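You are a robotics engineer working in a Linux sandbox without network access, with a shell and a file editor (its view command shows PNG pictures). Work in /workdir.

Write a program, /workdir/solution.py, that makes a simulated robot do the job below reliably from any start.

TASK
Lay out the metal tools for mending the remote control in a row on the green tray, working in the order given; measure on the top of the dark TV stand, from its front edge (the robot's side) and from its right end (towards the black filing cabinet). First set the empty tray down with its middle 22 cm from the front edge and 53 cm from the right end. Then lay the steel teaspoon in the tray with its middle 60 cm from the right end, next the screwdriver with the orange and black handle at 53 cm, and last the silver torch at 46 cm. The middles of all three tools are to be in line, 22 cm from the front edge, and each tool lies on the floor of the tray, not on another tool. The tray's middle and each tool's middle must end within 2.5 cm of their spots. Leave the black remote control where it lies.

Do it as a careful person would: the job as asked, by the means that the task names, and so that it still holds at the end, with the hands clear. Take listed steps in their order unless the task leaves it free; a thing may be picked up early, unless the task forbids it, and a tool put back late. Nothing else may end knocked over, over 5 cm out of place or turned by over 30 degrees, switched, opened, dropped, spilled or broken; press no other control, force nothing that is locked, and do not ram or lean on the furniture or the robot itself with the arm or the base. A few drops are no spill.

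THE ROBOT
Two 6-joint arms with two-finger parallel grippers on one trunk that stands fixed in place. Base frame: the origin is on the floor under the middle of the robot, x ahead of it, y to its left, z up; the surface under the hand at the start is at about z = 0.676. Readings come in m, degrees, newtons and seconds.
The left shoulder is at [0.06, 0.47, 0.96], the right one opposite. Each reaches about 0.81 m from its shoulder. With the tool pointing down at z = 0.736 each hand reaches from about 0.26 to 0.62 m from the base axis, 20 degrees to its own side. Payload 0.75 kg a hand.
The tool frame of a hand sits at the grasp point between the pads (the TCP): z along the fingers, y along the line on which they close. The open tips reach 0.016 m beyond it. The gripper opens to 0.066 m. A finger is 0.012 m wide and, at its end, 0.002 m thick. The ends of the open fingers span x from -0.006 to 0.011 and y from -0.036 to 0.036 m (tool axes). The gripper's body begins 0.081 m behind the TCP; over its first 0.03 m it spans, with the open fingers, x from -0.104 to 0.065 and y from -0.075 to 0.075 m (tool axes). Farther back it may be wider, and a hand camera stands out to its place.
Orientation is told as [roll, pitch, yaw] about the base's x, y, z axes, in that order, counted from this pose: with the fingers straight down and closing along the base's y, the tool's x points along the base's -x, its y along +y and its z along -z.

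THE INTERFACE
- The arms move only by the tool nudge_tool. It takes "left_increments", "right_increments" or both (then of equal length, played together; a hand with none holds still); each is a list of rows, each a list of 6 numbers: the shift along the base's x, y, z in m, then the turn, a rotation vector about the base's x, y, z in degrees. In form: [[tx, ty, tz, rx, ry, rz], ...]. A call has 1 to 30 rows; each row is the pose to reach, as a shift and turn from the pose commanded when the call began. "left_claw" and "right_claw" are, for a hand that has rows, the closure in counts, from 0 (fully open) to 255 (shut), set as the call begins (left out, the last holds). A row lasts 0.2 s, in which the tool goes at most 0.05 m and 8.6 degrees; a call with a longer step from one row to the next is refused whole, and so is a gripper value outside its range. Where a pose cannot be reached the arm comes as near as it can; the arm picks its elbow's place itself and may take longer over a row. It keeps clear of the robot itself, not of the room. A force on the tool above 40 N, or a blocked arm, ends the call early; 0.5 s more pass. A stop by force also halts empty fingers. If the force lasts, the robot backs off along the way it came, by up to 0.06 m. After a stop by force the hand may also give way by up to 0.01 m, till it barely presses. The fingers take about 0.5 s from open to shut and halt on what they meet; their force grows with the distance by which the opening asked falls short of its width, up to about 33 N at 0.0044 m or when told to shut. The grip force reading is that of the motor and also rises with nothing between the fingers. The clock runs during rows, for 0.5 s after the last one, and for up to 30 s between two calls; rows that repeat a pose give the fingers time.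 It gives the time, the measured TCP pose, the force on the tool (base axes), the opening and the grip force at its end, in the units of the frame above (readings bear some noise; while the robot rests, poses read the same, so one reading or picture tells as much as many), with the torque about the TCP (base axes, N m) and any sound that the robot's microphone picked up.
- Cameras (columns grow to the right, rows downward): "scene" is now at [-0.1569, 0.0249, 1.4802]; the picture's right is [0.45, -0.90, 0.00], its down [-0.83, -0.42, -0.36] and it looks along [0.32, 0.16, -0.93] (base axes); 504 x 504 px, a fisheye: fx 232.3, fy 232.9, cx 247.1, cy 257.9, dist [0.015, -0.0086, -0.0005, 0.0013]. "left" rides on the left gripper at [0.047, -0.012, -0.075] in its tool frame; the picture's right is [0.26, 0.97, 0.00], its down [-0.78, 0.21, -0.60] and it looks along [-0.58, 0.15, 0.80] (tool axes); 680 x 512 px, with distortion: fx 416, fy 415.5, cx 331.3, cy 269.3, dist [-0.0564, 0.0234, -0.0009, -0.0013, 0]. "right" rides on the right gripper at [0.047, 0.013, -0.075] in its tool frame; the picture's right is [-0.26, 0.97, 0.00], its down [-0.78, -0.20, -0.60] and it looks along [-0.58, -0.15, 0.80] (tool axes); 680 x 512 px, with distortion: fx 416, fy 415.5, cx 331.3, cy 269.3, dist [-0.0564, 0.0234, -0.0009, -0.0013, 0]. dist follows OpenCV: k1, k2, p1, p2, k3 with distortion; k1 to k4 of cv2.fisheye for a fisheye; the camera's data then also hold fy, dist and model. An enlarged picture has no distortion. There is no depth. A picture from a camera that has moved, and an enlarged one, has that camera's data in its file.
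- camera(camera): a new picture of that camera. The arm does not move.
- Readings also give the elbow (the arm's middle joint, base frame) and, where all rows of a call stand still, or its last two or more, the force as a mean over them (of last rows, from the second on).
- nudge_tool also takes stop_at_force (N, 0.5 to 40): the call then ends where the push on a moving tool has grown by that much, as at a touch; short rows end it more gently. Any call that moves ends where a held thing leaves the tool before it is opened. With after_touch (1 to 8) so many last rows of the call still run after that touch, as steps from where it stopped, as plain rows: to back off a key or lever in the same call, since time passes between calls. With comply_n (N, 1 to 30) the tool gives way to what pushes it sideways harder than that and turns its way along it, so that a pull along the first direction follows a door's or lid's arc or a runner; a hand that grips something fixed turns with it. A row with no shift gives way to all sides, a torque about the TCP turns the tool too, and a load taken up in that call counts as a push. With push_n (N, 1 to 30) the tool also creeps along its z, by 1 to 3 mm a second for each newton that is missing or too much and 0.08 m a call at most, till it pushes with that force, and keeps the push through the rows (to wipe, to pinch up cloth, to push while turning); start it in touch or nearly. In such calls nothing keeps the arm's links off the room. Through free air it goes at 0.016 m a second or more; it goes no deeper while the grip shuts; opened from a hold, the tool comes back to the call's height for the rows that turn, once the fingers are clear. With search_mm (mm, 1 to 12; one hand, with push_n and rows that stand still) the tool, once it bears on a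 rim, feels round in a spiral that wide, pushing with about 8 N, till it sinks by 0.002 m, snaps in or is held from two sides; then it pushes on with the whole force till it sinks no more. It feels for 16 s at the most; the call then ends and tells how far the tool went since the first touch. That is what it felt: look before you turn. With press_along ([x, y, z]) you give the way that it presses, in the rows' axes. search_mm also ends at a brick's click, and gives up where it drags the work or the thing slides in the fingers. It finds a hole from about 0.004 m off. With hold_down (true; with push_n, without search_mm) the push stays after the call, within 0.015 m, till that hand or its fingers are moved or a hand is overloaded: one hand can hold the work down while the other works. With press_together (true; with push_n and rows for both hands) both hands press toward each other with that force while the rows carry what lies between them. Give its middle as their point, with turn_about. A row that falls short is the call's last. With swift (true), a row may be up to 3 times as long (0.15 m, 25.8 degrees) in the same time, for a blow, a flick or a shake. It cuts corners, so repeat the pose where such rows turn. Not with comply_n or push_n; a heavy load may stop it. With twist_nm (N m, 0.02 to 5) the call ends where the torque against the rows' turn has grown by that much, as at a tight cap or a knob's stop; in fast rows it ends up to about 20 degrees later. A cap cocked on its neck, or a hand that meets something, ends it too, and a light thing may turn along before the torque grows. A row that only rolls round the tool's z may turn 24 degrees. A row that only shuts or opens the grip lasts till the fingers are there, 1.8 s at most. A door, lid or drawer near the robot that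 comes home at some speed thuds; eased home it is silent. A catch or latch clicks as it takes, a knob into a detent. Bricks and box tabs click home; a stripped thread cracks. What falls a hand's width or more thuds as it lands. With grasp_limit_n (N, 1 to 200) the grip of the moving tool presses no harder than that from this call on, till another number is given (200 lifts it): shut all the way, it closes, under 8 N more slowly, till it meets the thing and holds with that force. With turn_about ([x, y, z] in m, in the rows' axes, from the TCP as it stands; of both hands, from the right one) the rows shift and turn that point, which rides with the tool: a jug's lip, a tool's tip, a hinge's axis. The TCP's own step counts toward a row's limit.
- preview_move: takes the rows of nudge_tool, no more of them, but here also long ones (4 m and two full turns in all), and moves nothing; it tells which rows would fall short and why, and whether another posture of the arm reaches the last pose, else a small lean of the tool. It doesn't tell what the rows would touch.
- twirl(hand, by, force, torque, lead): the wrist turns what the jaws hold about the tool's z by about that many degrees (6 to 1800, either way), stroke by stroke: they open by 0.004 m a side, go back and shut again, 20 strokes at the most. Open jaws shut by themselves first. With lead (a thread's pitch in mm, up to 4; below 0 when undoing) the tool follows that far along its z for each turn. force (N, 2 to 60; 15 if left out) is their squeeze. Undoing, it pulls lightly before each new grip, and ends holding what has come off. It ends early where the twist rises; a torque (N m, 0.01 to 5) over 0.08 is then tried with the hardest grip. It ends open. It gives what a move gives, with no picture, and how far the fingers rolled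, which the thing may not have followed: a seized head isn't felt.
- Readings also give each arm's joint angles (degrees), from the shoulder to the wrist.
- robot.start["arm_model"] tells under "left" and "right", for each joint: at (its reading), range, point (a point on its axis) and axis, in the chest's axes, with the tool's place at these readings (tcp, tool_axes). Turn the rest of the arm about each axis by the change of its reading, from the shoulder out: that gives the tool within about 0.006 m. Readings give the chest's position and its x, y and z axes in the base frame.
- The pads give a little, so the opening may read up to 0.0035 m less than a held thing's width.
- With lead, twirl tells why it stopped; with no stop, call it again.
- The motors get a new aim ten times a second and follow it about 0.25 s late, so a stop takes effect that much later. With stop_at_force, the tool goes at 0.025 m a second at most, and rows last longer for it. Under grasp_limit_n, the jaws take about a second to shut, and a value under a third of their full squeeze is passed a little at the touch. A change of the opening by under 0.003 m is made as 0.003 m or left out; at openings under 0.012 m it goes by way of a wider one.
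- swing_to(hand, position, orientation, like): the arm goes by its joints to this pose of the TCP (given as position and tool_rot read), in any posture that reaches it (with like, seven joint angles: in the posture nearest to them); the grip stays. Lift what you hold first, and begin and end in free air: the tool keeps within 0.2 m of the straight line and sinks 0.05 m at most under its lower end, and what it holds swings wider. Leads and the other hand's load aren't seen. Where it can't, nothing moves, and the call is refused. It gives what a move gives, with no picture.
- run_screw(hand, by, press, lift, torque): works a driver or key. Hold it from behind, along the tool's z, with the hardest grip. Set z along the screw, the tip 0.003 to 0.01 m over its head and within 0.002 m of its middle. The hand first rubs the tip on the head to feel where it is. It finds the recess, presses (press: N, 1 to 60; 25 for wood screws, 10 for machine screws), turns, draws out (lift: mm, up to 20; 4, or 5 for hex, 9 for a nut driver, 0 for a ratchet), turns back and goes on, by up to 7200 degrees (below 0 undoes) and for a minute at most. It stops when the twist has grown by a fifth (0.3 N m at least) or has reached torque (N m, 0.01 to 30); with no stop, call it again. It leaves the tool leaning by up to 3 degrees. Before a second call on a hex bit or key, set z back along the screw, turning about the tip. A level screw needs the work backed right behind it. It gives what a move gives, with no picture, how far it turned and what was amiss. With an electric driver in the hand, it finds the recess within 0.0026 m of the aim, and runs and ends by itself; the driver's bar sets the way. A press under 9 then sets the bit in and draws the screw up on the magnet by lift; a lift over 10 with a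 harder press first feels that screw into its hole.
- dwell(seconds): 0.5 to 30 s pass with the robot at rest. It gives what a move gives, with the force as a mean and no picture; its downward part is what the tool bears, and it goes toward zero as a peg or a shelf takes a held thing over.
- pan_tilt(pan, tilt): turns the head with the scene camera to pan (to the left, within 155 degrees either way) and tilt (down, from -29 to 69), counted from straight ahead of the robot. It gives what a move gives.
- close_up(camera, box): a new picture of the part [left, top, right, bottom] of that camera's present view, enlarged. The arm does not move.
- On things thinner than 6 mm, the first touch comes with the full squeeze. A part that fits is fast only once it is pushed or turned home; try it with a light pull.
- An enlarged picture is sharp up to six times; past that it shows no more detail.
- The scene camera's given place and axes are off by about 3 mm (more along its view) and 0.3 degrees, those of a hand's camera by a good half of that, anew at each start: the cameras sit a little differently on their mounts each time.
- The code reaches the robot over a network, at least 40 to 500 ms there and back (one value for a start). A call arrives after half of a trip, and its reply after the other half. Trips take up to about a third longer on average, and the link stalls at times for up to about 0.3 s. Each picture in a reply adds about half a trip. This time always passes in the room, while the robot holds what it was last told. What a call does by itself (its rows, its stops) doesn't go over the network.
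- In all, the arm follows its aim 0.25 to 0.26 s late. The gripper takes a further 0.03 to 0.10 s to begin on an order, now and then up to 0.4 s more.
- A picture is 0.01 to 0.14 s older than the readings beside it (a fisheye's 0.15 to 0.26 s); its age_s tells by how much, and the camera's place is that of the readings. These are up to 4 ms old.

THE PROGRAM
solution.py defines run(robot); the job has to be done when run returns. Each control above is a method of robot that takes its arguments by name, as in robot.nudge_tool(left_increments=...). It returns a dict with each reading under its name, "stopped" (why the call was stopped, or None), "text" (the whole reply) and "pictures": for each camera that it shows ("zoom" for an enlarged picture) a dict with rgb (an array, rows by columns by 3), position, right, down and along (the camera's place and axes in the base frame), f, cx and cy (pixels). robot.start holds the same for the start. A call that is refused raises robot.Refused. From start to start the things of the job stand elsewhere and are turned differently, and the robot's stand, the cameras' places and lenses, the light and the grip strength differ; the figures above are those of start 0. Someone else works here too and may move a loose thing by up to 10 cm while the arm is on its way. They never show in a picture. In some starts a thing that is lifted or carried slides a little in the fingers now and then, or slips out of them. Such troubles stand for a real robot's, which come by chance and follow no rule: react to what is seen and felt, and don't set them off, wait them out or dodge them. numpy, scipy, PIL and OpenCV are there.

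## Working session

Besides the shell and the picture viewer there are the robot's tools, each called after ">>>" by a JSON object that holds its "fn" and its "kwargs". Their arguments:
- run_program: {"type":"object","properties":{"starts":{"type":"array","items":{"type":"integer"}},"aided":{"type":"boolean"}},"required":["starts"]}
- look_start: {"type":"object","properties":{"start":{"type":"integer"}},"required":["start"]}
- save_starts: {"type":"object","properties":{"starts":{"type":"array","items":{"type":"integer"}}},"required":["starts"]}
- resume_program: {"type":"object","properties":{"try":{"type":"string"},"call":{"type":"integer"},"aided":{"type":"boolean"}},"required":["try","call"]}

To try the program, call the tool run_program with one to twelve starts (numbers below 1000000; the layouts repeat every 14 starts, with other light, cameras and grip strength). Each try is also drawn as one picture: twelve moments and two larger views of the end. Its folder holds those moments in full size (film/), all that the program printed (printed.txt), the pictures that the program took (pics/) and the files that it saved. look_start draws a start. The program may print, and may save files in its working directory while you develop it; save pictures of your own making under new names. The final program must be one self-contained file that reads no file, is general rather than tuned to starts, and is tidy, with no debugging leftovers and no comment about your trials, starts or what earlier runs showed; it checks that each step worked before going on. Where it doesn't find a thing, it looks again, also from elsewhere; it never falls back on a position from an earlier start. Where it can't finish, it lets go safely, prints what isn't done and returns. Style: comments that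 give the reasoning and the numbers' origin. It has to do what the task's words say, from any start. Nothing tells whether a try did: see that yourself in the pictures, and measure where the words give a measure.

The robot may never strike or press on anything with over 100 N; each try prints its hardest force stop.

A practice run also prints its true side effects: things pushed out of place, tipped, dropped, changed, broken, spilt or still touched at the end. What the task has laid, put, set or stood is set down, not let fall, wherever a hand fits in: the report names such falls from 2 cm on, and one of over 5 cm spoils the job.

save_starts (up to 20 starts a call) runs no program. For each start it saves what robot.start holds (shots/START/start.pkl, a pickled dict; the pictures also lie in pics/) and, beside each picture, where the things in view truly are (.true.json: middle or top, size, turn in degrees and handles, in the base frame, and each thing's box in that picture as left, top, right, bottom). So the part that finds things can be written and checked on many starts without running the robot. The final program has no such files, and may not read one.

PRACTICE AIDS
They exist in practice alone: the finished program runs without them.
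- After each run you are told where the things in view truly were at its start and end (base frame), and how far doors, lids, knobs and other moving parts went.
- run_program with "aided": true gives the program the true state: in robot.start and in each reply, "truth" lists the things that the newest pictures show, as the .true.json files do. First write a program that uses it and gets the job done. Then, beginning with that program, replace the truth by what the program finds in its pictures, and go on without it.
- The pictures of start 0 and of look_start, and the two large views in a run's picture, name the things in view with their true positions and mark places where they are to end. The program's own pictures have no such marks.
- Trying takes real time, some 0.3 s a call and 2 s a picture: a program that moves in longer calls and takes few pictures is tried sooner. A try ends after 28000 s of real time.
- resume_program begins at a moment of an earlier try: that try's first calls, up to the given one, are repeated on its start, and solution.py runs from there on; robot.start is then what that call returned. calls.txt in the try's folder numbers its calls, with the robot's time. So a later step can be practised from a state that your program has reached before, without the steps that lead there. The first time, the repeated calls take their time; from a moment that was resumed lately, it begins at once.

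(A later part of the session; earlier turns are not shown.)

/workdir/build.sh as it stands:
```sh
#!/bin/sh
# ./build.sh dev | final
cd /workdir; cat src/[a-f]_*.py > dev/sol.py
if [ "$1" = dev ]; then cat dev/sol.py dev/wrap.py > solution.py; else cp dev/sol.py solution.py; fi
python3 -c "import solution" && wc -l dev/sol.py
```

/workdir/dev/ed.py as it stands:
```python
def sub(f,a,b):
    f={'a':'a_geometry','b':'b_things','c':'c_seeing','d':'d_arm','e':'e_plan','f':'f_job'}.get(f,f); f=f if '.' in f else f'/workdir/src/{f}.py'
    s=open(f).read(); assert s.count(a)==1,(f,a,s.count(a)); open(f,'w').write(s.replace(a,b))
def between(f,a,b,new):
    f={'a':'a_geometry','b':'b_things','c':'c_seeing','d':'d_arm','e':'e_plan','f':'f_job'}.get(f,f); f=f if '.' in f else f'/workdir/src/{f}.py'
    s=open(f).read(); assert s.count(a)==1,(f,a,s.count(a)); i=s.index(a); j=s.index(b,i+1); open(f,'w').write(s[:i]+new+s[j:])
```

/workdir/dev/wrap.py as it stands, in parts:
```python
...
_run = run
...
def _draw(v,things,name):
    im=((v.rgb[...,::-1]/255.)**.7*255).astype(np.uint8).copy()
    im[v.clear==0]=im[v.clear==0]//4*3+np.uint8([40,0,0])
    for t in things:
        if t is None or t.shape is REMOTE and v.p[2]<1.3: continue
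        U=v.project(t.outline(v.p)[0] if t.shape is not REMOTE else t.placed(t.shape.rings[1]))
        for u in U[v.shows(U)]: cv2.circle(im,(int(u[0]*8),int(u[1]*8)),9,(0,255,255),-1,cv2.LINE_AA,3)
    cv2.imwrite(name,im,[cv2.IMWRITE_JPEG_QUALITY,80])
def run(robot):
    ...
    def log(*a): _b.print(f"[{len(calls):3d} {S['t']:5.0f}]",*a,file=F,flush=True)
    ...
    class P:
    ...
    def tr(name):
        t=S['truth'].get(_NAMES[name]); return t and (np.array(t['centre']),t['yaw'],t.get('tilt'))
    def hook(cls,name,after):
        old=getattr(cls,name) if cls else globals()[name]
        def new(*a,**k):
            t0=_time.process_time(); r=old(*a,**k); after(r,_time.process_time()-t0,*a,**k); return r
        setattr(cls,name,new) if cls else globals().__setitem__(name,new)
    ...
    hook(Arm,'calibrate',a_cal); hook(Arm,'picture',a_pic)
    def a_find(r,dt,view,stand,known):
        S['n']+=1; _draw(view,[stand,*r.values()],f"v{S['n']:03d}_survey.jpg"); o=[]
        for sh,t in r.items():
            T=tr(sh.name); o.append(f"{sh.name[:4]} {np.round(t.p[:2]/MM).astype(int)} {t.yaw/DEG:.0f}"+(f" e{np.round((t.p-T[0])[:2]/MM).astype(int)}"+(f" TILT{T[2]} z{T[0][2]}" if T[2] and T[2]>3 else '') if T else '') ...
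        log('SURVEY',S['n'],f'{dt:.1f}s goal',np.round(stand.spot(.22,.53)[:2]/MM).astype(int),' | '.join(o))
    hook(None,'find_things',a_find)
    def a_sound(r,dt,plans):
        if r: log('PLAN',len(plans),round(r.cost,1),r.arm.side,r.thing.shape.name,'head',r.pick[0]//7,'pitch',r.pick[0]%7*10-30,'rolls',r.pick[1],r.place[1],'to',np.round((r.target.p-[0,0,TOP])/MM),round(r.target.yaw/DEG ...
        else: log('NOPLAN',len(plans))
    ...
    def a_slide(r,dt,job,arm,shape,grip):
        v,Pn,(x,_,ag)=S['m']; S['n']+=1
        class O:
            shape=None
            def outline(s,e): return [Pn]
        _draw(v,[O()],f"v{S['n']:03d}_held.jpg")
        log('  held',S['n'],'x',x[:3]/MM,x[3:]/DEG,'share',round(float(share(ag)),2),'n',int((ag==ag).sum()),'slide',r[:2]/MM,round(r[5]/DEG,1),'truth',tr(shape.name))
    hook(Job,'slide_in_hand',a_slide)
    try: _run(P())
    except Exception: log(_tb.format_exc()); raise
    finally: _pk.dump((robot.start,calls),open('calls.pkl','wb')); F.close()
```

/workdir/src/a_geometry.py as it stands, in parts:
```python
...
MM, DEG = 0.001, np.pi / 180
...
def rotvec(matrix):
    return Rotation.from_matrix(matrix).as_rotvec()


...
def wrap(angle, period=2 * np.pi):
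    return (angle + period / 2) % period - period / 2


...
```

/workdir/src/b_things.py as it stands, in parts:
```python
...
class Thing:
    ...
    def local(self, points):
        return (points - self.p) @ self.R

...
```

```bash
cd /workdir && cat src/f_*.py
```

```text
# ---------------------------------------------------------------- the job

# The task allows 25 mm and the head camera measures to about 6 mm. A thing is laid again while it
# is over GOOD off; once the job has gone on from it, only when it is over STILL_GOOD off.
GOOD, STILL_GOOD = 10 * MM, 18 * MM
MOST_ROUNDS = 40
# Poses (x, y, heading) from which the left hand looks over the stand; mirrored for the right.
LOOKOUTS = [(0.40, 0.25, 0), (0.40, 0.20, -70), (0.29, 0.33, -90), (0.29, 0.20, -90), (0.29, 0.05, -90)]


class Moved(Setback):
    """A hand has seen its thing in another pose, from which the job is planned anew."""


class Job:
    def __init__(self, robot):
        self.robot = robot
        self.arms = [Arm(robot, 'left'), Arm(robot, 'right')]
        self.stand, self.things, self.head = None, {}, None
        self.calibrated, self.met = set(), set()
        self.corrections, self.failures = collections.Counter(), collections.Counter()
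        self.load = None         # the grip that a hand is shut with
        self.unsettled = set()   # still to be set down by hand, wherever they lie: what has slipped, for one

    # ------------------------------------------------ looking

    def turn_head(self, pan, tilt):
        self.robot.pan_tilt(pan=pan, tilt=tilt)
        self.robot.dwell(seconds=0.5)
        self.head = View(self.robot.camera(camera='scene')['pictures']['scene'])

    def enlarged(self, x, y):
        """A head picture of the top around a point; 136 pixels span the stand's depth."""
        u, v = np.rint(self.head.project(np.array([x, y, TOP])))
        box = [int(u - 68), int(v - 68), int(u + 68), int(v + 68)]
        return View(self.robot.close_up(camera='scene', box=box)['pictures']['zoom'])

    def landmarks(self):
        return [self.stand] + [thing for shape, thing in self.things.items() if shape is not REMOTE]

    def look_out(self, arm, x, y, heading):
        arm.move(np.array([x, arm.sign * y, TOP + 0.22]), rot(arm.sign * heading * DEG * UP) @ DOWN, step=0.035)
        view = arm.picture()
        arm.calibrate(view, self.landmarks())
        return arm.posed(view)

    def get_ready(self, arm):
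        arm.grip(FULL_OPENING)
        if arm not in self.calibrated:
            for lookout in LOOKOUTS[:2]:
                self.look_out(arm, *lookout)
            self.calibrated.add(arm)

    def survey(self):
        """Find everything anew. What is missed is sought with the head turned, then by the hands."""
        self.things = {}
        for other_way in (None, (0, 38), (0, 50)):
            if other_way:
                self.turn_head(*other_way)
            view = stitched([self.enlarged(0.5, y) for y in (0.36, -0.38, 0.0)])
            self.stand = find_stand(view) or self.stand
            if self.stand:
                self.things = find_things(view, self.stand, self.things, self.unsettled)
            if not self.missing():
                return
        for arm in self.arms:
            if self.stand and self.missing():
                try:
                    self.get_ready(arm)
                    for lookout in LOOKOUTS:
                        if self.missing():
                            view = self.look_out(arm, *lookout)
                            self.things = find_things(view, self.stand, self.things, self.unsettled)
                finally:
                    arm.park()

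    def missing(self):
        return [shape for shape in SPOTS if shape not in self.things]

    def sight(self, arm, thing, close=False):
        """Look at a thing from above; gives it as it lies to the hand. From close up the fingers
        may hide it, which tells nothing against it."""
        shape, view = thing.shape, arm.picture()
        seen, agreement = next(one for one in arm.calibrate(view, self.landmarks()) if one[0].shape is shape)
        if close and np.isnan(agreement):
            return thing
        # Pushed along its own edges a thing still half fits, so a better fit nearby is sought too.
        rivals = [refit(arm.posed(view), seen, 25 * MM, 6 * DEG)]
        if shape in self.unsettled and shape in TOOLS and not close:
            rivals.append(refit_fallen(arm.posed(view), seen, self.things.get(TRAY)))
        for rival, better in rivals:
            if better > np.nan_to_num(agreement) + 0.08:
                seen, agreement = rival, better
        if not agreement > (0.3 if close else 0.45):
            raise Setback(f'the {shape.name} is not where it was seen')
        self.things[shape] = seen
        return seen

    def in_hand(self, arm, shape, grip):
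        """A held tool as the grip should have it, and as the hand camera sees it (or None)."""
        view, (p, R) = arm.picture(), arm.pose
        meant = Thing(shape, p, 0)
        meant.R = R @ grip.R.T
        meant.p = p - meant.R @ grip.p
        spread = [6 * MM, 1.5 * MM, 3 * MM, 1 * DEG, 6 * DEG, 1.5 * DEG]   # it slides and swivels between the pads
        seen, agreement = fit(view, meant, np.kron(np.eye(2), R) * spread, p)
        return meant, seen if agreement > 0.4 else None

    def check_tray(self):
        """Someone may have moved the tray since the survey."""
        tray = self.things[TRAY]
        now, agreement = refit(self.enlarged(*tray.p[:2]), tray, 15 * MM, 3 * DEG)
        if agreement < 0.3 or np.linalg.norm(now.p - tray.p) > 8 * MM:
            raise Setback('the tray is not where it was seen')

    # ------------------------------------------------ handling

    def holds(self, arm):
        """Empty jaws shut to under a millimetre; on a thing they read up to 3.5 mm too little."""
        return self.load is not None and max(self.load.width - 7 * MM, 1.2 * MM) < arm.opening < self.load.width + 6 * MM

    def gaps(self, thing, grip, widest):
        """How far each finger stands off a thing: half the room beside it."""
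        room = Surroundings(self.stand, self.things, thing.shape).room(thing, grip)
        return np.clip(room[:2] / 2, 2 * MM, widest)

    def take(self, arm, thing, grip):
        """Come in along the fingers and shut them on the thing. Someone may move it meanwhile, so
        the hand looks at each stage and goes lower only when the thing has stayed where it was."""
        shape, planned = thing.shape, thing
        self.get_ready(arm)
        for height in (HOVER, 0.07):
            arm.move(*grip.on(thing, height), step=0.035)
            thing = self.sight(arm, thing)
            if thing.differs(planned) > 12 * MM:
                raise Moved(f'the {shape.name} lies otherwise than it seemed')
        # The jaws open more to the side with more room; shutting, they push the thing to their middle.
        gaps = self.gaps(thing, grip, 14 * MM)
        offset = grip.R[:, 1] * (gaps[0] - gaps[1]) / 2
        # A spoon that has fallen on its face lies flat, so the fingertips go right down to the ground.
        grip = grip._replace(p=grip.p + offset - 2.5 * MM * UP * (shape is SPOON and shape in self.unsettled))
        arm.grip(grip.width + gaps.sum())
        arm.settle(*grip.on(thing, 0.04), step=0.01)
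        for height in (0.018, 0):   # in two stages, so a finger that lands on something presses lightly
            (before, R), thing = grip.on(thing), self.sight(arm, thing, close=True)
            along, across, _ = np.abs((grip.on(thing)[0] - before) @ R)
            if along > 10 * MM or across > 4 * MM:
                raise Setback(f'the {shape.name} has moved')
            miss = arm.move(*grip.on(thing, height), step=0.005, free=height > 0)
            if np.linalg.norm(miss) > 8 * MM:
                raise Setback(f'the fingers met something above the {shape.name}')
        self.load = grip
        self.unsettled.add(shape)
        arm.grip(0)
        if not self.holds(arm):
            raise Setback(f'the fingers did not get the {shape.name}')
        return thing

    def lift(self, arm, thing, grip, height):
        """Lift the load; a tool goes higher by as much as an end of it hangs. Gives the height."""
        p, R = arm.pose
        arm.move(p + height * UP, R, step=0.012)
        if thing.shape in TOOLS:
            meant, seen = self.in_hand(arm, thing.shape, grip)
            hangs = meant.surface[:, 2].min() - seen.surface[:, 2].min() if seen else 25 * MM
            if hangs > 8 * MM:
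                height += hangs
                arm.move(p + height * UP, R, step=0.012)
        return height

    def lay(self, arm, target, grip, height, check=None):
        """Carry the load over a target, lower it until it bears on the ground, and let go."""
        shape, (p, R) = target.shape, grip.on(target)
        arm.move(p + height * UP, R, step=0.02)
        if check:
            check()
        if shape in TOOLS:
            meant, seen = self.in_hand(arm, shape, grip)
            if seen:   # aim off by as much as it has slid
                p, R = grip.on(target.moved(np.r_[(meant.p - seen.p)[:2], 0, wrap(meant.yaw - seen.yaw) * UP]))
        arm.settle(p + height * UP, R, within=3 * MM, step=0.01)
        if height > 0.03:
            arm.move(p + 0.018 * UP, R, step=0.008, free=shape is not TRAY)
        arm.move(p - 3 * MM * UP, R, step=0.004, free=False)
        if not self.holds(arm):
            raise Setback(f'the {shape.name} has slipped out')
        if arm.pose[0][2] - p[2] > 12 * MM:
            raise Setback(f'something lies under the {shape.name}')
        self.release(arm, max(self.gaps(target, grip, 8 * MM).min(), 3 * MM))

    def release(self, arm, gap):
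        width, self.load = self.load.width, None
        arm.grip(min(max(width, arm.opening) + 2 * gap, FULL_OPENING))

    def withdraw(self, arm):
        """Set down whatever is still held, draw the fingers straight back and park."""
        try:
            if self.holds(arm):   # down to where it lies on the top, or until something bears it
                p, R = arm.pose
                for z in np.arange(TOP + self.load.p[2], p[2], 6 * MM)[::-1]:
                    if arm.move(np.r_[p[:2], z], R, step=0.004, free=False)[2] < -7 * MM:
                        break
        except Setback as trouble:
            print(trouble)
        if self.load:
            self.release(arm, 5 * MM)
        for height, step in ((0.075, 0.008), (HOVER + 0.025, 0.025)):
            p, R = arm.pose
            try:
                if p[2] < TOP + height:
                    arm.move(p + R[:, 2] * (TOP + height - p[2]) / min(R[2, 2], -0.7), R, step=step)
            except Setback as trouble:
                print(trouble)
        arm.park()

    def transfer(self, plan):
        arm, shape = plan.arm, plan.thing.shape
        # A tray with tools in it is only eased over the top, so that they do not roll.
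        laden = shape is TRAY and any(inside(self.things[tool].p, plan.thing, 0) for tool in TOOLS if tool in self.things)
        height = 8 * MM if laden else CARRY[shape]
        try:
            thing = self.take(arm, plan.thing, plan.pick)
            try:
                height = self.lift(arm, thing, plan.pick, height)
                self.lay(arm, plan.target, plan.place, height, self.check_tray if shape is not TRAY else None)
            except Setback:
                if self.holds(arm):   # back to where it came from
                    p, R = arm.pose
                    arm.move(np.r_[p[:2], max(p[2], plan.pick.on(thing)[0][2] + height)], R, step=0.012)
                    self.lay(arm, thing, plan.pick, height)
                raise
            self.unsettled.discard(shape)
        finally:
            self.withdraw(arm)

    # ------------------------------------------------ deciding

    def goals(self, shape, tray=None):
        """A thing on its spot, either way round. The screwdriver is only 40 mm shorter than the
        tray is deep, so the tools' line lies halfway between the spots and the tray's middle."""
        spot, yaw, z = self.stand.spot(*SPOTS[shape]), self.stand.yaw, TOP
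        if tray:
            spot = spot - tray.R[:, 0] * tray.local(spot)[0] / 2
            yaw, z = tray.yaw, TOP + TRAY_FLOOR
        return [Thing(shape, spot, yaw + turn, z) for turn in (0, np.pi)]

    def distance(self, shape):
        return np.linalg.norm((self.things[shape].p - self.stand.spot(*SPOTS[shape]))[:2])

    def is_met(self, shape):
        if shape not in self.things or TRAY not in self.things or shape in self.unsettled:
            return False
        thing, content = self.things[shape], shape in self.met or self.corrections[shape] >= 3
        askew = abs(wrap(thing.yaw - self.stand.yaw, np.pi))
        if self.distance(shape) > (STILL_GOOD if content else GOOD):
            return False
        if shape is TRAY:
            return askew < (8 if content else 4) * DEG
        apart = all(thing.clearance(self.things[tool]) > 2 * MM for tool in TOOLS[:TOOLS.index(shape)] if tool in self.things)
        return askew < (25 if content else 12) * DEG and apart and inside(thing.surface, self.things[TRAY], 0).all()

    def unmet(self):
        return [shape for shape in SPOTS if not self.is_met(shape)]

    def choose(self, plans):
        """The cheapest sound plan; a grip costs more for each time that it has failed."""
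        plans = [plan._replace(cost=plan.cost + 2 * self.failures[plan.arm, plan.thing.shape, plan.pick.row])
                 for plan in plans]
        return next((plan for plan in sorted(plans, key=lambda plan: plan.cost)[:80] if is_sound(plan, self.stand)), None)

    def stopovers(self, shape, tray_then, keep_out):
        around = Surroundings(self.stand, self.things, shape)
        later = Surroundings(self.stand, {**self.things, TRAY: tray_then}, shape)
        return stopover_plans(self.arms, around, later, self.things[shape],
                              self.goals(shape, tray_then), self.things[TRAY], keep_out)

    def plan_tray(self):
        """Move the tray, or first a tool that lies in its way or would be hemmed in by it."""
        tray = self.things[TRAY]
        turn = wrap(self.stand.yaw - tray.yaw, np.pi)
        way = [tray.moved(t * np.r_[self.goals(TRAY)[0].p - tray.p, turn * UP]) for t in np.linspace(0, 1, 8)]
        for shape, thing in self.things.items():
            if shape is TRAY or inside(thing.surface, tray, 5 * MM).all():
                continue
            in_way = any(inside(thing.surface, place, 0 if shape is REMOTE else 8 * MM).any() for place in way[1:])
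            if shape is REMOTE:
                if in_way:
                    raise Setback('the remote control lies in the way of the tray')
                continue
            upright = grips(shape).at((PITCHES.index(0), 0))
            room = Surroundings(self.stand, {TRAY: way[-1]}, shape).room(thing, upright).min()
            if in_way or (room < 16 * MM and inside(thing.surface, way[-1], 0.05).any()):
                plan = self.choose(self.stopovers(shape, way[-1], way))
                if plan or in_way:
                    return plan
        return self.choose(direct_plans(self.arms, Surroundings(self.stand, self.things, TRAY), tray, way[-1:]))

    def plan_tool(self, shape):
        """Lay a tool on its spot, or first where a hand that reaches the spot can take it well.
        Another tool goes aside first if it lies on that spot, has fallen on this one or hems it in."""
        tray, thing = self.things[TRAY], self.things[shape]
        goals = self.goals(shape, tray)
        others = sorted((self.things[tool] for tool in TOOLS if tool is not shape and tool in self.things), key=thing.clearance)
        for other in others:
            if other.clearance(goals[0]) < 8 * MM or other.shape in self.unsettled and other.clearance(thing) < 4 * MM:
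                plan = self.choose(self.stopovers(other.shape, tray, [tray]))
                if plan:
                    return plan
        if all(other.clearance(goals[0]) > 4 * MM for other in others):
            direct = direct_plans(self.arms, Surroundings(self.stand, self.things, shape), thing, goals)
        else:
            direct = []
        plan = self.choose(direct)
        if not plan or plan.cost > 8:   # a stopover costs at least about that
            plan = self.choose([plan] * bool(plan) + self.stopovers(shape, tray, []))
        if not plan and others and others[0].clearance(thing) < 0.05:
            plan = self.choose(self.stopovers(others[0].shape, tray, [tray]))
        return plan

    def step(self, shape):
        """One transfer towards bringing a shape to its spot; False if none is found."""
        if shape not in self.things:
            print(f'the {shape.name} is not to be seen')
            return False
        plan = self.plan_tray() if shape is TRAY else self.plan_tool(shape)
        if plan is None:
            print(f'no way is found to bring the {shape.name} to its spot')
            return False
        x, y, _ = plan.target.p
        print(f'{plan.arm.side} hand: {plan.thing.shape.name} to x {x:.3f}, y {y:.3f}')
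        self.corrections[shape] += self.distance(shape) < STILL_GOOD
        self.failures[plan.arm, plan.thing.shape, plan.pick.row] += 1
        self.transfer(plan)
        self.failures.clear()
        # To keep the task's order, what comes later and lies in the tray already is laid anew.
        order = list(SPOTS)
        self.unsettled.update(tool for tool in order[order.index(shape) + 1:]
                              if tool in self.things and inside(self.things[tool].p, self.things[TRAY], 0))
        return True

    def work(self):
        for arm in self.arms:
            arm.park()
        self.turn_head(0, 50)
        idle, just_seen = 0, False
        for rounds_left in range(MOST_ROUNDS, -1, -1):
            try:
                if not just_seen:
                    self.survey()
                unmet, just_seen = self.unmet(), False
                if not unmet or not rounds_left or idle >= 3:
                    self.met = set(SPOTS) - set(unmet)
                    return
                self.met = set(itertools.takewhile(lambda shape: shape not in unmet, SPOTS))
                idle = 0 if self.step(unmet[0]) else idle + 1
            except (Setback, self.robot.Refused) as trouble:
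                print(trouble)
                just_seen = isinstance(trouble, Moved)


def run(robot):
    job = Job(robot)
    try:
        job.work()
    except robot.Refused as refusal:
        print(f'The robot refused a call: {refusal}')
    unmet = job.unmet()
    if unmet:
        print('Not done: ' + ', '.join(f'the {shape.name} is not laid on its spot' for shape in unmet) + '.')
    else:
        print('Done: ' + ', '.join(f'{shape.name} {job.distance(shape) / MM:.0f} mm off' for shape in SPOTS) + '.')
```

```bash
cd /workdir && cat dev/p1.py && cat dev/ed.py && cat dev/lg.py && ls runs | tail -20 && cat dev/show.py dev/mont.py
```

```text
# plan the whole job offline from the true layouts
import sys,pickle,time,json; sys.path[:0]=['/workdir/dev']
from sol import *
from show import NAMES
def layout(s):
    T={t['name']:t for t in json.load(open(f'/workdir/shots/{s}/pics/000_scene.true.json'))['things']}
    class R: start=pickle.load(open(f'/workdir/shots/{s}/start.pkl','rb'))
    j=Job(R); top=T['tv stand top']['top']; j.stand=Stand([top[0]+.225,top[1]-.509],0)
    j.things={sh:Thing(sh,T[NAMES[sh.name]]['centre'],np.radians(T[NAMES[sh.name]]['yaw']+90*(sh is REMOTE))) for sh in (TRAY,SCREWDRIVER,TORCH,SPOON,REMOTE)}
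    return j
def say(r):
    n=r.pick.row; roll=lambda g: int(round(np.arcsin(g.R[2,1])/DEG))
    return f"{r.arm.side[0]}:{r.thing.shape.name[:4]} c{r.cost:.0f} g{n//18}{'+-'[n//9%2]}p{n%9*10-40} r{roll(r.pick)},{roll(r.place)} ->{r.target.p[0]:.2f},{r.target.p[1]:.2f},{r.target.yaw/DEG:.0f}"
def simulate(j,verbose=True):
    out=[]
    for k in range(14):
        u=j.unmet()
        if not u: return True,out
        t0=time.time()
        try: r=j.plan_tray() if u[0] is TRAY else j.plan_tool(u[0])
        except Setback as e: out.append(str(e)); return False,out
        if r is None: out.append('NO PLAN '+u[0].name); return False,out
        out.append(say(r)+(f" {time.time()-t0:.0f}s" if time.time()-t0>3 else ''))
        j.things[r.thing.shape]=r.target
    return False,out
def one(s): return simulate(layout(s))
if __name__=='__main__':
    import multiprocessing as mp
    for s,(ok,out) in enumerate(mp.Pool(2).imap(one,range(14))): print(s,ok,' | '.join(out))
def sub(f,a,b):
    f={'a':'a_geometry','b':'b_things','c':'c_seeing','d':'d_arm','e':'e_plan','f':'f_job'}.get(f,f); f=f if '.' in f else f'/workdir/src/{f}.py'
    s=open(f).read(); assert s.count(a)==1,(f,a,s.count(a)); open(f,'w').write(s.replace(a,b))
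def between(f,a,b,new):
    f={'a':'a_geometry','b':'b_things','c':'c_seeing','d':'d_arm','e':'e_plan','f':'f_job'}.get(f,f); f=f if '.' in f else f'/workdir/src/{f}.py'
    s=open(f).read(); assert s.count(a)==1,(f,a,s.count(a)); i=s.index(a); j=s.index(b,i+1); open(f,'w').write(s[:i]+new+s[j:])
import pickle,cv2,numpy as np
def load(run):
    start,calls=pickle.load(open(f'/workdir/runs/{run}/calls.pkl','rb'))
    for n,k,q in calls:
        for c,p in q['pictures'].items(): p['rgb']=cv2.imdecode(p['rgb'],1)
    return start,calls
007_start8
008_start3
009_start3
010_start1
010_start4
011_start1
011_start4
012_start0
012_start10
012_start11
012_start12
012_start13
012_start2
012_start3
012_start5
012_start6
012_start7
012_start8
012_start9
013_start5
import numpy as np,cv2
def draw(v,things,gamma=.7,im=None,col=(0,255,255)):
    if im is None:
        im=((v.rgb[...,::-1]/255.)**gamma*255).astype(np.uint8).copy()
        im[v.clear==0]=im[v.clear==0]//2+np.uint8([60,0,0])
    for t in things:
        if t is None: continue
        P=t.outline(v.p)[0]; U=v.project(P)
        for u in U[v.shows(U)]: cv2.circle(im,(int(u[0]*8),int(u[1]*8)),8,col,-1,cv2.LINE_AA,3)
    return im
NAMES={'tray':'tent peg tray','teaspoon':'teaspoon','screwdriver':'cross screwdriver','torch':'torch','remote control':'remote control'}
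import sys,cv2,numpy as np
def mont(ims,cols,out,scale=1.0,gamma=1.0):
    ims=[cv2.imread(i) if isinstance(i,str) else i for i in ims]
    h=max(i.shape[0] for i in ims); w=max(i.shape[1] for i in ims)
    rows=(len(ims)+cols-1)//cols
    M=np.zeros((rows*h,cols*w,3),np.uint8)
    for k,i in enumerate(ims): M[(k//cols)*h:(k//cols)*h+i.shape[0],(k%cols)*w:(k%cols)*w+i.shape[1]]=i
    if gamma!=1: M=((M/255.)**gamma*255).astype(np.uint8)
    if scale!=1: M=cv2.resize(M,None,fx=scale,fy=scale,interpolation=cv2.INTER_AREA if scale<1 else cv2.INTER_CUBIC)
    cv2.imwrite(out,M)
if __name__=='__main__':
    mont(sys.argv[5:],int(sys.argv[2]),sys.argv[1],float(sys.argv[3]),float(sys.argv[4]))
```

```bash
cd /workdir && python3 - <<'E'
import sys; sys.path.insert(0,'dev')
from ed import *
W='/workdir/dev/wrap.py'
sub(W,"def a_find(r,dt,view,stand,known):","def a_find(r,dt,view,stand,known,*a):")
between(W,"    def a_sound(r,dt,plans):","    try: _run(P())",'''    def say(r):
        n=r.pick.row; roll=lambda g: int(round(np.arcsin(g.R[2,1])/DEG))
        return f"{r.arm.side[0]}:{r.thing.shape.name[:4]} c{r.cost:.0f} g{n//18}{'+-'[n//9%2]}p{n%9*10-40} r{roll(r.pick)},{roll(r.place)} ->{r.target.p[0]:.3f},{r.target.p[1]:.3f},{r.target.yaw/DEG:.0f}"
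    def a_plan(r,dt,job,*a): log('PLAN',say(r) if r else None,f'{dt:.1f}s','unsettled',[s.name[:4] for s in job.unsettled])
    hook(Job,'plan_tray',a_plan); hook(Job,'plan_tool',a_plan)
    def a_sight(r,dt,job,arm,thing,close=False):
        T=tr(thing.shape.name)
        log('  sight',np.round(r.p[:2]/MM,1),round(r.yaw/DEG,1),'pitch',round(np.arcsin(-r.R[2,0])/DEG),'was',np.round(thing.p[:2]/MM,1),*(('truth',np.round(T[0]/MM),T[1],T[2]) if T else ()))
    hook(Job,'sight',a_sight)
    def a_fit(r,dt,view,*a): S['fit']=(view,r)
    hook(None,'fit',a_fit)
    def a_held(r,dt,job,arm,shape,grip):
        meant,seen=r; v,(t,ag)=S['fit']; S['n']+=1; _draw(v,[t],f"v{S['n']:03d}_held.jpg"); T=tr(shape.name)
        log('  held',S['n'],'agree',round(float(ag),2),'slide',meant.local(t.p)/MM,rotvec(meant.R.T@t.R)/DEG,'seen',np.round(t.p/MM),round(t.yaw/DEG,1),*(('truth',np.round(T[0]/MM),T[1],T[2]) if T else ()))
    hook(Job,'in_hand',a_held)
    if '_sabotage' in globals(): _sabotage(robot,S,log,hook)
''')
E
./build.sh dev
```

```text
1306 dev/sol.py
```

>>> {"fn": "run_program", "kwargs": {"starts": [2,3,9,11,6,7], "aided": true}}

```text
start 2: the program ran to its end; ended at 373 s after 222 calls; force stops 0; side effects: none; picture: runs/014_start2/film.png
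truly, at the start (base frame, m): tent peg tray middle [0.41, 0.28, 0.696], turned 0.0 degrees; tv stand top top [0.423, 0.029, 0.676], turned -90.0 degrees; teaspoon middle [0.296, -0.074, 0.683], turned -90.0 degrees; cross screwdriver middle [0.551, -0.157, 0.691], turned 0.0 degrees; torch middle [0.368, -0.248, 0.698], turned 0.0 degrees; remote control middle [0.42, -0.348, 0.685], turned -90.0 degrees
truly, at the end (base frame, m): tent peg tray middle [0.422, 0.054, 0.696], turned 0.0 degrees; tv stand top top [0.423, 0.029, 0.676], turned -90.0 degrees; teaspoon middle [0.425, 0.123, 0.687], turned 0.0 degrees; cross screwdriver middle [0.419, 0.051, 0.695], turned 1.0 degrees; torch middle [0.423, -0.017, 0.702], turned -180.0 degrees; remote control middle [0.42, -0.348, 0.685], turned -90.0 degrees; exercise ball middle [0.42, 0.737, 0.894], turned -90.0 degrees
right hand: screwdriver to x 0.540, y -0.350
left hand: teaspoon to x 0.577, y 0.400
left hand: tray to x 0.419, y 0.050
left hand: teaspoon to x 0.419, y 0.120
right hand: screwdriver to x 0.420, y 0.050
the right arm stopped: stopped in row 8 (right hand): the held thing left the tool; the commanded pose is now the measured one
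right hand: screwdriver to x 0.420, y 0.049
the screwdriver lies otherwise than it seemed
right hand: screwdriver to x 0.420, y 0.049
right hand: torch to x 0.421, y -0.020
Done: tray 4 mm off, teaspoon 5 mm off, screwdriver 2 mm off, torch 2 mm off.

start 3: the program ran to its end; ended at 284 s after 159 calls; force stops 0; side effects: none; picture: runs/014_start3/film.png
truly, at the start (base frame, m): tent peg tray middle [0.56, 0.136, 0.696], turned 0.0 degrees; tv stand top top [0.523, -0.021, 0.676], turned -90.0 degrees; teaspoon middle [0.336, -0.27, 0.683], turned -90.0 degrees; cross screwdriver middle [0.524, -0.31, 0.691], turned 0.0 degrees; torch middle [0.531, -0.376, 0.698], turned 0.0 degrees; remote control middle [0.482, -0.44, 0.685], turned -90.0 degrees
truly, at the end (base frame, m): tent peg tray middle [0.521, 0.003, 0.696], turned 0.0 degrees; tv stand top top [0.523, -0.021, 0.676], turned -90.0 degrees; teaspoon middle [0.522, 0.074, 0.687], turned 178.0 degrees; cross screwdriver middle [0.527, 0.006, 0.695], turned -2.0 degrees; torch middle [0.527, -0.068, 0.702], turned 0.0 degrees; remote control middle [0.482, -0.44, 0.685], turned -90.0 degrees; exercise ball middle [0.52, 0.687, 0.894], turned -90.0 degrees
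left hand: tray to x 0.521, y 0.008
right hand: teaspoon to x 0.341, y -0.000
left hand: teaspoon to x 0.523, y 0.078
right hand: screwdriver to x 0.522, y 0.008
right hand: torch to x 0.521, y -0.062
Done: tray 2 mm off, teaspoon 1 mm off, screwdriver 5 mm off, torch 10 mm off.

start 9: the program ran to its end; ended at 376 s after 213 calls; force stops 0; side effects: none; picture: runs/014_start9/film.png
truly, at the start (base frame, m): tent peg tray middle [0.434, 0.173, 0.696], turned 0.0 degrees; tv stand top top [0.473, 0.029, 0.676], turned -90.0 degrees; teaspoon middle [0.361, -0.281, 0.683], turned -90.0 degrees; cross screwdriver middle [0.54, -0.195, 0.691], turned 0.0 degrees; torch middle [0.586, -0.346, 0.698], turned 0.0 degrees; remote control middle [0.47, -0.462, 0.685], turned -90.0 degrees
truly, at the end (base frame, m): tent peg tray middle [0.473, 0.053, 0.696], turned 0.0 degrees; tv stand top top [0.473, 0.029, 0.676], turned -90.0 degrees; teaspoon middle [0.47, 0.12, 0.687], turned 0.0 degrees; cross screwdriver middle [0.473, 0.054, 0.695], turned -1.0 degrees; torch middle [0.474, -0.011, 0.702], turned 0.0 degrees; remote control middle [0.47, -0.462, 0.685], turned -90.0 degrees
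left hand: tray to x 0.472, y 0.053
the tray lies otherwise than it seemed
left hand: tray to x 0.472, y 0.053
the left arm stopped: stopped in row 5 (left hand): the held thing left the tool; the commanded pose is now the measured one
left hand: tray to x 0.472, y 0.053
right hand: teaspoon to x 0.291, y -0.047
left hand: teaspoon to x 0.473, y 0.123
right hand: screwdriver to x 0.472, y 0.013
left hand: screwdriver to x 0.473, y 0.053
right hand: torch to x 0.474, y -0.017
Done: tray 5 mm off, teaspoon 5 mm off, screwdriver 3 mm off, torch 7 mm off.

start 11: the program ran to its end; ended at 366 s after 227 calls; force stops 0; side effects: none; picture: runs/014_start11/film.png
truly, at the start (base frame, m): tent peg tray middle [0.392, 0.264, 0.696], turned 0.0 degrees; tv stand top top [0.423, -0.021, 0.676], turned -90.0 degrees; teaspoon middle [0.295, -0.104, 0.683], turned -90.0 degrees; cross screwdriver middle [0.538, -0.201, 0.691], turned 0.0 degrees; torch middle [0.443, -0.323, 0.698], turned 0.0 degrees; remote control middle [0.42, -0.388, 0.685], turned -90.0 degrees
truly, at the end (base frame, m): tent peg tray middle [0.419, -0.003, 0.696], turned 0.0 degrees; tv stand top top [0.423, -0.021, 0.676], turned -90.0 degrees; teaspoon middle [0.42, 0.066, 0.687], turned -1.0 degrees; cross screwdriver middle [0.419, 0.004, 0.695], turned -1.0 degrees; torch middle [0.426, -0.067, 0.702], turned 179.0 degrees; exercise ball middle [0.42, 0.687, 0.894], turned -90.0 degrees; remote control middle [0.42, -0.388, 0.685], turned -90.0 degrees
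right hand: screwdriver to x 0.526, y -0.251
left hand: teaspoon to x 0.582, y 0.349
left hand: tray to x 0.424, y -0.002
the tray lies otherwise than it seemed
left hand: tray to x 0.424, y -0.002
the tray lies otherwise than it seemed
left hand: tray to x 0.424, y -0.002
the left arm stopped: stopped in row 5 (left hand): the held thing left the tool; the commanded pose is now the measured one
left hand: tray to x 0.424, y -0.002
left hand: teaspoon to x 0.423, y 0.068
right hand: screwdriver to x 0.423, y -0.002
right hand: torch to x 0.424, y -0.072
Done: tray 2 mm off, teaspoon 3 mm off, screwdriver 6 mm off, torch 6 mm off.

start 6: the program ran to its end; ended at 418 s after 228 calls; force stops 0; side effects: none; picture: runs/014_start6/film.png
truly, at the start (base frame, m): tent peg tray middle [0.486, 0.299, 0.696], turned 0.0 degrees; tv stand top top [0.523, 0.029, 0.676], turned -90.0 degrees; teaspoon middle [0.398, -0.197, 0.683], turned -90.0 degrees; cross screwdriver middle [0.666, -0.148, 0.691], turned 0.0 degrees; torch middle [0.576, -0.242, 0.698], turned 0.0 degrees; remote control middle [0.52, -0.365, 0.685], turned -90.0 degrees
truly, at the end (base frame, m): tent peg tray middle [0.522, 0.049, 0.696], turned 0.0 degrees; tv stand top top [0.523, 0.029, 0.676], turned -90.0 degrees; teaspoon middle [0.525, 0.118, 0.687], turned 0.0 degrees; cross screwdriver middle [0.52, 0.057, 0.693], turned 3.0 degrees; torch middle [0.522, -0.019, 0.702], turned 1.0 degrees
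right hand: screwdriver to x 0.365, y -0.278
the screwdriver is not where it was seen
right hand: screwdriver to x 0.365, y -0.338
left hand: tray to x 0.525, y 0.062
right hand: teaspoon to x 0.345, y -0.008
left hand: teaspoon to x 0.526, y 0.132
right hand: screwdriver to x 0.525, y -0.008
left hand: screwdriver to x 0.526, y 0.062
right hand: torch to x 0.526, y -0.008
Done: tray 5 mm off, teaspoon 7 mm off, screwdriver 1 mm off, torch 5 mm off.

start 7: the program ran to its end; ended at 343 s after 224 calls; force stops 0; side effects: none; picture: runs/014_start7/film.png
truly, at the start (base frame, m): tent peg tray middle [0.386, 0.149, 0.696], turned 0.0 degrees; tv stand top top [0.423, 0.029, 0.676], turned -90.0 degrees; teaspoon middle [0.297, -0.138, 0.683], turned -90.0 degrees; cross screwdriver middle [0.498, -0.15, 0.691], turned 0.0 degrees; torch middle [0.469, -0.253, 0.698], turned 0.0 degrees; remote control middle [0.42, -0.334, 0.685], turned -90.0 degrees
truly, at the end (base frame, m): tent peg tray middle [0.424, 0.037, 0.696], turned 1.0 degrees; tv stand top top [0.423, 0.029, 0.676], turned -90.0 degrees; teaspoon middle [0.425, 0.108, 0.687], turned 3.0 degrees; cross screwdriver middle [0.421, 0.038, 0.695], turned 0.0 degrees; torch middle [0.419, -0.02, 0.702], turned 0.0 degrees; remote control middle [0.42, -0.334, 0.685], turned -90.0 degrees; exercise ball middle [0.42, 0.737, 0.894], turned -90.0 degrees
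right hand: screwdriver to x 0.521, y -0.176
the screwdriver lies otherwise than it seemed
right hand: screwdriver to x 0.481, y -0.176
the screwdriver lies otherwise than it seemed
right hand: screwdriver to x 0.441, y -0.176
left hand: teaspoon to x 0.561, y 0.394
left hand: tray to x 0.421, y 0.044
the left arm stopped: stopped in row 6 (left hand): the held thing left the tool; the commanded pose is now the measured one
left hand: tray to x 0.421, y 0.044
left hand: teaspoon to x 0.422, y 0.115
right hand: screwdriver to x 0.423, y 0.044
right hand: torch to x 0.423, y -0.025
Done: tray 13 mm off, teaspoon 13 mm off, screwdriver 11 mm off, torch 1 mm off.
```

```bash
cd /workdir && grep -v "  grip\|  move" runs/014_start7/dev.txt | cut -c1-220 | head -120
```

```text
[ 10     9] SURVEY 1 6.0s goal [421  44] tray [386 143] 180 e[ 0 -6] | scre [ 496 -156] -1 e[-2 -6] | torc [ 469 -260] -0 e[ 0 -7] | teas [ 296 -143] -90 e[-1 -5] | remo [ 418 -338] 0 e[-2 -4]
[ 10     9] PLAN r:scre c8 g0+p-10 r0,0 ->0.521,-0.176,-0 1.1s unsettled []
[ 10     9] >> right hand: screwdriver to x 0.521, y -0.176
[ 13    21]   cal 2 dp [0.9 0.4 2.7] {'st': 0.85, 'scre': 0.89, 'torc': 0.79}
[ 15    25]   cal 3 dp [-1.7 -3.8  0.8] {'st': 0.77, 'tray': 0.89, 'scre': 0.91, 'torc': 0.75, 'teas': 0.96}
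[ 17    29]   cal 4 dp [ 0.3 -0.4 -0.7] {'st': 0.9, 'scre': 0.89, 'torc': 0.83}
[ 17    29]   sight [ 497.4 -156.6] -0.6 pitch 0 was [ 496.1 -156.4] truth [ 498. -150.  691.] 0.0 0
[ 19    30]   cal 5 dp [-0.  -0.9  0.1] {'st': 0.89, 'scre': 0.51, 'torc': 0.84}
[ 19    30]   sight [ 477.4 -153.5] -0.4 pitch 0 was [ 497.4 -156.6] truth [ 445. -142.  691.] 0.0 0
[ 22    36] >> the screwdriver lies otherwise than it seemed
[ 22    36] PLAN r:scre c8 g0+p0 r0,0 ->0.481,-0.176,-0 1.2s unsettled []
[ 22    36] >> right hand: screwdriver to x 0.481, y -0.176
[ 25    42]   cal 6 dp [ 0.4 -0.8 -0.1] {'st': 0.83, 'scre': 0.38, 'torc': 0.83}
[ 25    42]   sight [ 433.6 -147.7] -0.7 pitch 0 was [ 477.4 -153.5] truth [ 434. -140.  691.] 0.0 0
[ 28    47] >> the screwdriver lies otherwise than it seemed
[ 28    47] PLAN r:scre c8 g0+p10 r0,0 ->0.441,-0.176,-0 1.3s unsettled []
[ 28    47] >> right hand: screwdriver to x 0.441, y -0.176
[ 31    53]   cal 7 dp [ 0.4 -0.  -0.2] {'st': 0.84, 'scre': 0.93, 'torc': 0.8}
[ 31    53]   sight [ 433.8 -147.1] -0.7 pitch 0 was [ 433.6 -147.7] truth [ 434. -140.  691.] 0.0 0
[ 33    54]   cal 8 dp [0.6 0.1 0.1] {'scre': 0.92, 'torc': 0.77}
[ 33    54]   sight [ 433.6 -147.5] -0.8 pitch 0 was [ 433.8 -147.1] truth [ 434. -140.  691.] 0.0 0
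[ 36    57]   cal 9 dp [-0.1 -0.   0.2] {'scre': 0.89}
[ 36    57]   sight [ 433.8 -147.5] -0.7 pitch 0 was [ 433.6 -147.5] truth [ 434. -140.  691.] 0.0 0
[ 38    60]   cal 10 dp [-0.1  0.   0.1] {'scre': 0.89}
[ 38    60]   sight [ 434.  -147.6] -0.7 pitch 0 was [ 433.8 -147.5] truth [ 434. -140.  691.] 0.0 0
[ 42    65]   held 11 agree 0.85 slide [ 0.3 -0.5 -0.3] [-0.  -0.3  0. ] seen [ 434. -147.  738.] -0.6 truth [ 434. -140.  754.] 0.0 0
[ 45    66]   held 12 agree 0.85 slide [ 0.3 -0.5 -0.4] [-0.  0.  0.] seen [ 440. -176.  740.] 0.1 truth [ 440. -168.  756.] 0.0 0
[ 56    81] SURVEY 13 5.9s goal [421  44] tray [387 143] 180 e[ 1 -6] | scre [ 438 -174] -1 e[-2 -6] | torc [ 469 -260] 0 e[ 0 -7] | teas [ 295 -143] -90 e[-2 -5] | remo [ 418 -338] 0 e[-2 -4]
[ 56    81] PLAN l:teas c13 g0+p-30 r10,0 ->0.561,0.394,90 1.6s unsettled []
[ 56    81] >> left hand: teaspoon to x 0.561, y 0.394
[ 59    93]   cal 14 dp [ 1.1 -5.6 -2.4] {'st': 0.8, 'tray': 0.93}
[ 61    97]   cal 15 dp [-0.  -0.6  0.1] {'st': 0.74, 'tray': 0.93, 'scre': 0.94, 'torc': 0.82}
[ 63   100]   cal 16 dp [-1.5 -1.8  1.5] {'st': 0.8, 'scre': 0.88, 'torc': 0.66, 'teas': 0.82}
[ 63   100]   sight [ 296.4 -142.8] -90.0 pitch 0 was [ 295.5 -143.3] truth [ 297. -138.  683.] -90.0 0
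[ 65   102]   cal 17 dp [-0.1 -0.3  0.5] {'scre': 0.89, 'teas': 0.81}
[ 65   102]   sight [ 296.2 -142.6] -90.0 pitch 0 was [ 296.4 -142.8] truth [ 297. -138.  683.] -90.0 0
[ 70   107]   cal 18 dp [0.1 0.1 0.5] {'scre': 0.86, 'teas': 0.78}
[ 70   107]   sight [ 296.2 -142.8] -89.8 pitch 0 was [ 296.2 -142.6] truth [ 297. -138.  683.] -90.0 0
[ 72   110]   cal 19 dp [0.  0.1 0. ] {'scre': 0.72, 'teas': 0.78}
[ 72   110]   sight [ 296.2 -143.6] -89.8 pitch 0 was [ 296.2 -142.8] truth [ 297. -138.  683.] -90.0 0
[ 76   115]   held 20 agree 0.89 slide [-1.4  1.8  0.4] [ 0.4  0.9 -0.6] seen [ 296. -141.  739.] -90.0 truth [ 297. -138.  745.] -93.0 9
[ 80   123]   held 21 agree 0.69 slide [-1.8  1.3 -1.4] [ 0.3 -0.6 -0.5] seen [559. 391. 736.] 89.3 truth [561. 400. 745.] 86.0 26
[ 92   141] SURVEY 22 5.9s goal [421  44] tray [386 143] 180 e[ 0 -6] | scre [ 438 -174] -1 e[-2 -6] | torc [ 469 -260] -0 e[ 0 -7] | teas [566 397] 57 e[ 0 -6] TILT18 z0.683 | remo [ 418 -338] 0 e[-2 -4]
[ 92   141] PLAN l:tray c6 g3-p10 r0,0 ->0.421,0.044,180 0.1s unsettled []
[ 92   141] >> left hand: tray to x 0.421, y 0.044
[ 95   152]   cal 23 dp [-0.4 -0.7 -0.1] {'st': 0.88, 'tray': 0.94, 'teas': 0.77}
[ 95   152]   sight [386.3 143.6] 180.0 pitch 0 was [386.4 143.4] truth [386. 149. 696.] 0.0 0
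[ 97   153]   cal 24 dp [ 0.2 -0.2  0.4] {'tray': 0.94, 'teas': 0.85}
[ 97   153]   sight [385.8 143.5] 180.0 pitch 0 was [386.3 143.6] truth [386. 149. 696.] 0.0 0
[100   156]   cal 25 dp [ 0.  -0.2  0.2] {'tray': 0.94, 'teas': 0.79}
[100   156]   sight [385.6 143.4] 180.0 pitch 0 was [385.8 143.5] truth [386. 149. 696.] 0.0 0
[102   159]   cal 26 dp [-0.1  0.1 -0.3] {'tray': 0.98}
[102   159]   sight [385.6 143.1] 180.0 pitch 0 was [385.6 143.4] truth [386. 149. 696.] 0.0 0
[106   166] STOP stopped in row 6 (left hand): the held thing left the tool; the comman [[0.4226, 0.2263, 0.7427], [0.2597, -0.4402, 1.048]]
[111   174] >> the left arm stopped: stopped in row 6 (left hand): the held thing left the tool; the commanded pose is now the measured one
[114   174] SURVEY 27 6.0s goal [421  44] tray [398 107] 179 e[ 0 -6] | scre [ 438 -174] -1 e[-2 -6] | torc [ 469 -260] 0 e[ 0 -7] | teas [566 397] 57 e[ 0 -6] TILT18 z0.683 | remo [ 418 -335] -5 e[-2 -1]
[114   174] PLAN l:tray c0 g4+p0 r0,0 ->0.421,0.044,180 0.1s unsettled ['tray']
[114   174] >> left hand: tray to x 0.421, y 0.044
[117   186]   cal 28 dp [ 0.9  0.4 -0.5] {'st': 0.88, 'tray': 0.88, 'scre': 0.88, 'torc': 0.58}
[117   186]   sight [397.5 106.7] 178.8 pitch 0 was [398.3 107. ] truth [398. 113. 696.] -1.0 0
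[119   187]   cal 29 dp [-0.4  0.   0.4] {'st': 0.86, 'tray': 0.81, 'scre': 0.79}
[119   187]   sight [397.6 106.7] 178.8 pitch 0 was [397.5 106.7] truth [398. 113. 696.] -1.0 0
[122   191]   cal 30 dp [-0.1  0.   0.2] {'tray': 0.74}
[122   191]   sight [397.5 106.7] 178.8 pitch 0 was [397.6 106.7] truth [398. 113. 696.] -1.0 0
[124   193]   cal 31 dp [-0.2 -0.   0.2] {'tray': 0.64}
[124   193]   sight [397.5 106.8] 178.8 pitch 0 was [397.5 106.7] truth [398. 113. 696.] -1.0 0
[139   213] SURVEY 32 5.7s goal [421  45] tray [424  44] -180 e[ 0 -5] | scre [ 438 -174] -1 e[-2 -6] | torc [ 469 -260] 0 e[ 0 -7] | teas [566 397] 57 e[ 0 -6] TILT18 z0.683 | remo [ 418 -338] 0 e[-2 -4]
[139   213] PLAN l:teas c1 g0+p-10 r0,0 ->0.422,0.115,0 0.4s unsettled []
[139   213] >> left hand: teaspoon to x 0.422, y 0.115
[142   225]   cal 33 dp [-0.1  0.6  0.7] {'st': 0.76, 'teas': 0.81}
[142   225]   sight [566.1 396.6] 57.2 pitch 0 was [566.4 397.2] truth [566. 403. 683.] 59.0 18
[144   227]   cal 34 dp [-0.  -0.1  0.6] {'st': 0.89, 'teas': 0.78}
[144   227]   sight [565.7 396.6] 57.4 pitch 0 was [566.1 396.6] truth [566. 403. 683.] 59.0 18
[147   230]   cal 35 dp [-0.1 -0.2  0.8] {'teas': 0.74}
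[147   230]   sight [565.3 396.6] 57.4 pitch 0 was [565.7 396.6] truth [566. 403. 683.] 59.0 18
[149   232]   cal 36 dp [-0.3 -0.1  0.6] {'teas': 0.7}
[149   232]   sight [565.1 396.5] 57.2 pitch 0 was [565.3 396.6] truth [566. 403. 683.] 59.0 18
[153   238]   held 37 agree 0.96 slide [-0.4  1.6  1.1] [ 0.2  1.8 -0.7] seen [564. 400. 742.] 56.9 truth [565. 407. 747.] 59.0 14
[156   242]   held 38 agree 0.98 slide [-0.5  1.7  1.7] [ 0.3  3.3 -0.9] seen [420. 117. 748.] -0.6 truth [422. 123. 751.] 2.0 15
[167   256] SURVEY 39 5.5s goal [421  44] tray [424  44] -180 e[ 0 -5] | scre [ 438 -174] -1 e[-2 -6] | torc [ 469 -260] -0 e[ 0 -7] | teas [423 112] 1 e[-1 -6] TILT18 z0.687 | remo [ 418 -338] 0 e[-2 -4]
[167   256] PLAN r:scre c5 g0+p-10 r0,10 ->0.423,0.044,0 0.3s unsettled []
[167   256] >> right hand: screwdriver to x 0.423, y 0.044
[170   268]   cal 40 dp [-0.1  0.9 -0.3] {'st': 0.89, 'tray': 0.85, 'scre': 0.9, 'torc': 0.8}
[170   268]   sight [ 440.2 -174.5] -0.3 pitch 0 was [ 438.  -174.4] truth [ 440. -168.  691.] 0.0 0
[172   269]   cal 41 dp [0.4 0.  0. ] {'st': 0.82, 'tray': 0.88, 'scre': 0.89, 'torc': 0.79}
[172   269]   sight [ 441.  -174.7] -0.3 pitch 0 was [ 440.2 -174.5] truth [ 440. -168.  691.] 0.0 0
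[176   273]   cal 42 dp [-0.2 -0.   0.3] {'st': 0.67, 'tray': 0.9, 'scre': 0.89, 'torc': 0.63}
[176   273]   sight [ 441.  -174.9] -0.3 pitch 0 was [ 441.  -174.7] truth [ 440. -168.  691.] 0.0 0
[178   276]   cal 43 dp [-0.3 -0.2  0.4] {'st': 0.57, 'tray': 0.89, 'scre': 0.87, 'torc': 0.47}
[178   276]   sight [ 440.9 -175. ] -0.2 pitch 0 was [ 441.  -174.9] truth [ 440. -168.  691.] 0.0 0
[182   281]   held 44 agree 0.83 slide [ 1.1  0.4 -0.4] [-0.1  0.4  1. ] seen [ 442. -176.  738.] 0.7 truth [ 441. -169.  755.] 1.0 1
[185   284]   held 45 agree 0.74 slide [ 1.   0.9 -0.5] [-0.2  0.3  1.6] seen [422.  44. 746.] 1.7 truth [420.  50. 763.] 1.0 11
[196   299] SURVEY 46 5.9s goal [421  45] tray [424  39] 1 e[ 0 -5] | scre [420  41] -0 e[ 0 -4] TILT22 z0.695 | torc [ 469 -260] 0 e[ 0 -7] | teas [423 107] 1 e[-1 -6] TILT18 z0.687 | remo [ 418 -338] 0 e[-2 -4]
[196   299] PLAN r:torc c2 g0+p-10 r0,10 ->0.423,-0.025,1 0.4s unsettled []
[196   299] >> right hand: torch to x 0.423, y -0.025
[199   311]   cal 47 dp [-0.3 -0.2  0. ] {'st': 0.74, 'torc': 0.77}
[199   311]   sight [ 470.2 -260.2] 0.4 pitch 0 was [ 469.2 -259.9] truth [ 469. -253.  698.] 0.0 0
[201   312]   cal 48 dp [-0.2 -0.   0.1] {'st': 0.89, 'torc': 0.76}
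[201   312]   sight [ 470.9 -260.7] 0.5 pitch 0 was [ 470.2 -260.2] truth [ 469. -253.  698.] 0.0 0
[204   315]   cal 49 dp [-0.3 -0.   0.2] {'st': 0.91, 'torc': 0.76}
[204   315]   sight [ 471.6 -260.9] 0.3 pitch 0 was [ 470.9 -260.7] truth [ 469. -253.  698.] 0.0 0
[206   317]   cal 50 dp [-0.3 -0.  -0.1] {'st': 0.85, 'torc': 0.74}
[206   317]   sight [ 472.2 -260.8] 0.3 pitch 0 was [ 471.6 -260.9] truth [ 469. -253.  698.] 0.0 0
[210   323]   held 51 agree 0.57 slide [-0.2 -1.4  0.6] [-0.1  0.5  0.3] seen [ 470. -263.  741.] 0.2 truth [ 467. -255.  763.] 0.0 0
[213   327]   held 52 agree 0.72 slide [-0.9 -1.3  0.5] [ 0.   0.4 -0.2] seen [421. -28. 744.] 0.1 truth [417. -22. 766.] 0.0 9
[224   342] SURVEY 53 5.5s goal [421  45] tray [425  32] 1 e[ 1 -5] | scre [420  34] 1 e[-1 -4] TILT22 z0.695 | torc [421 -26] 0 e[ 2 -6] | teas [424 102] 2 e[-1 -6] TILT18 z0.687 | remo [ 418 -338] 0 e[-2 -4]
[224   342] >> Done: tray 13 mm off, teaspoon 13 mm off, screwdriver 11 mm off, torch 1 mm off.
```

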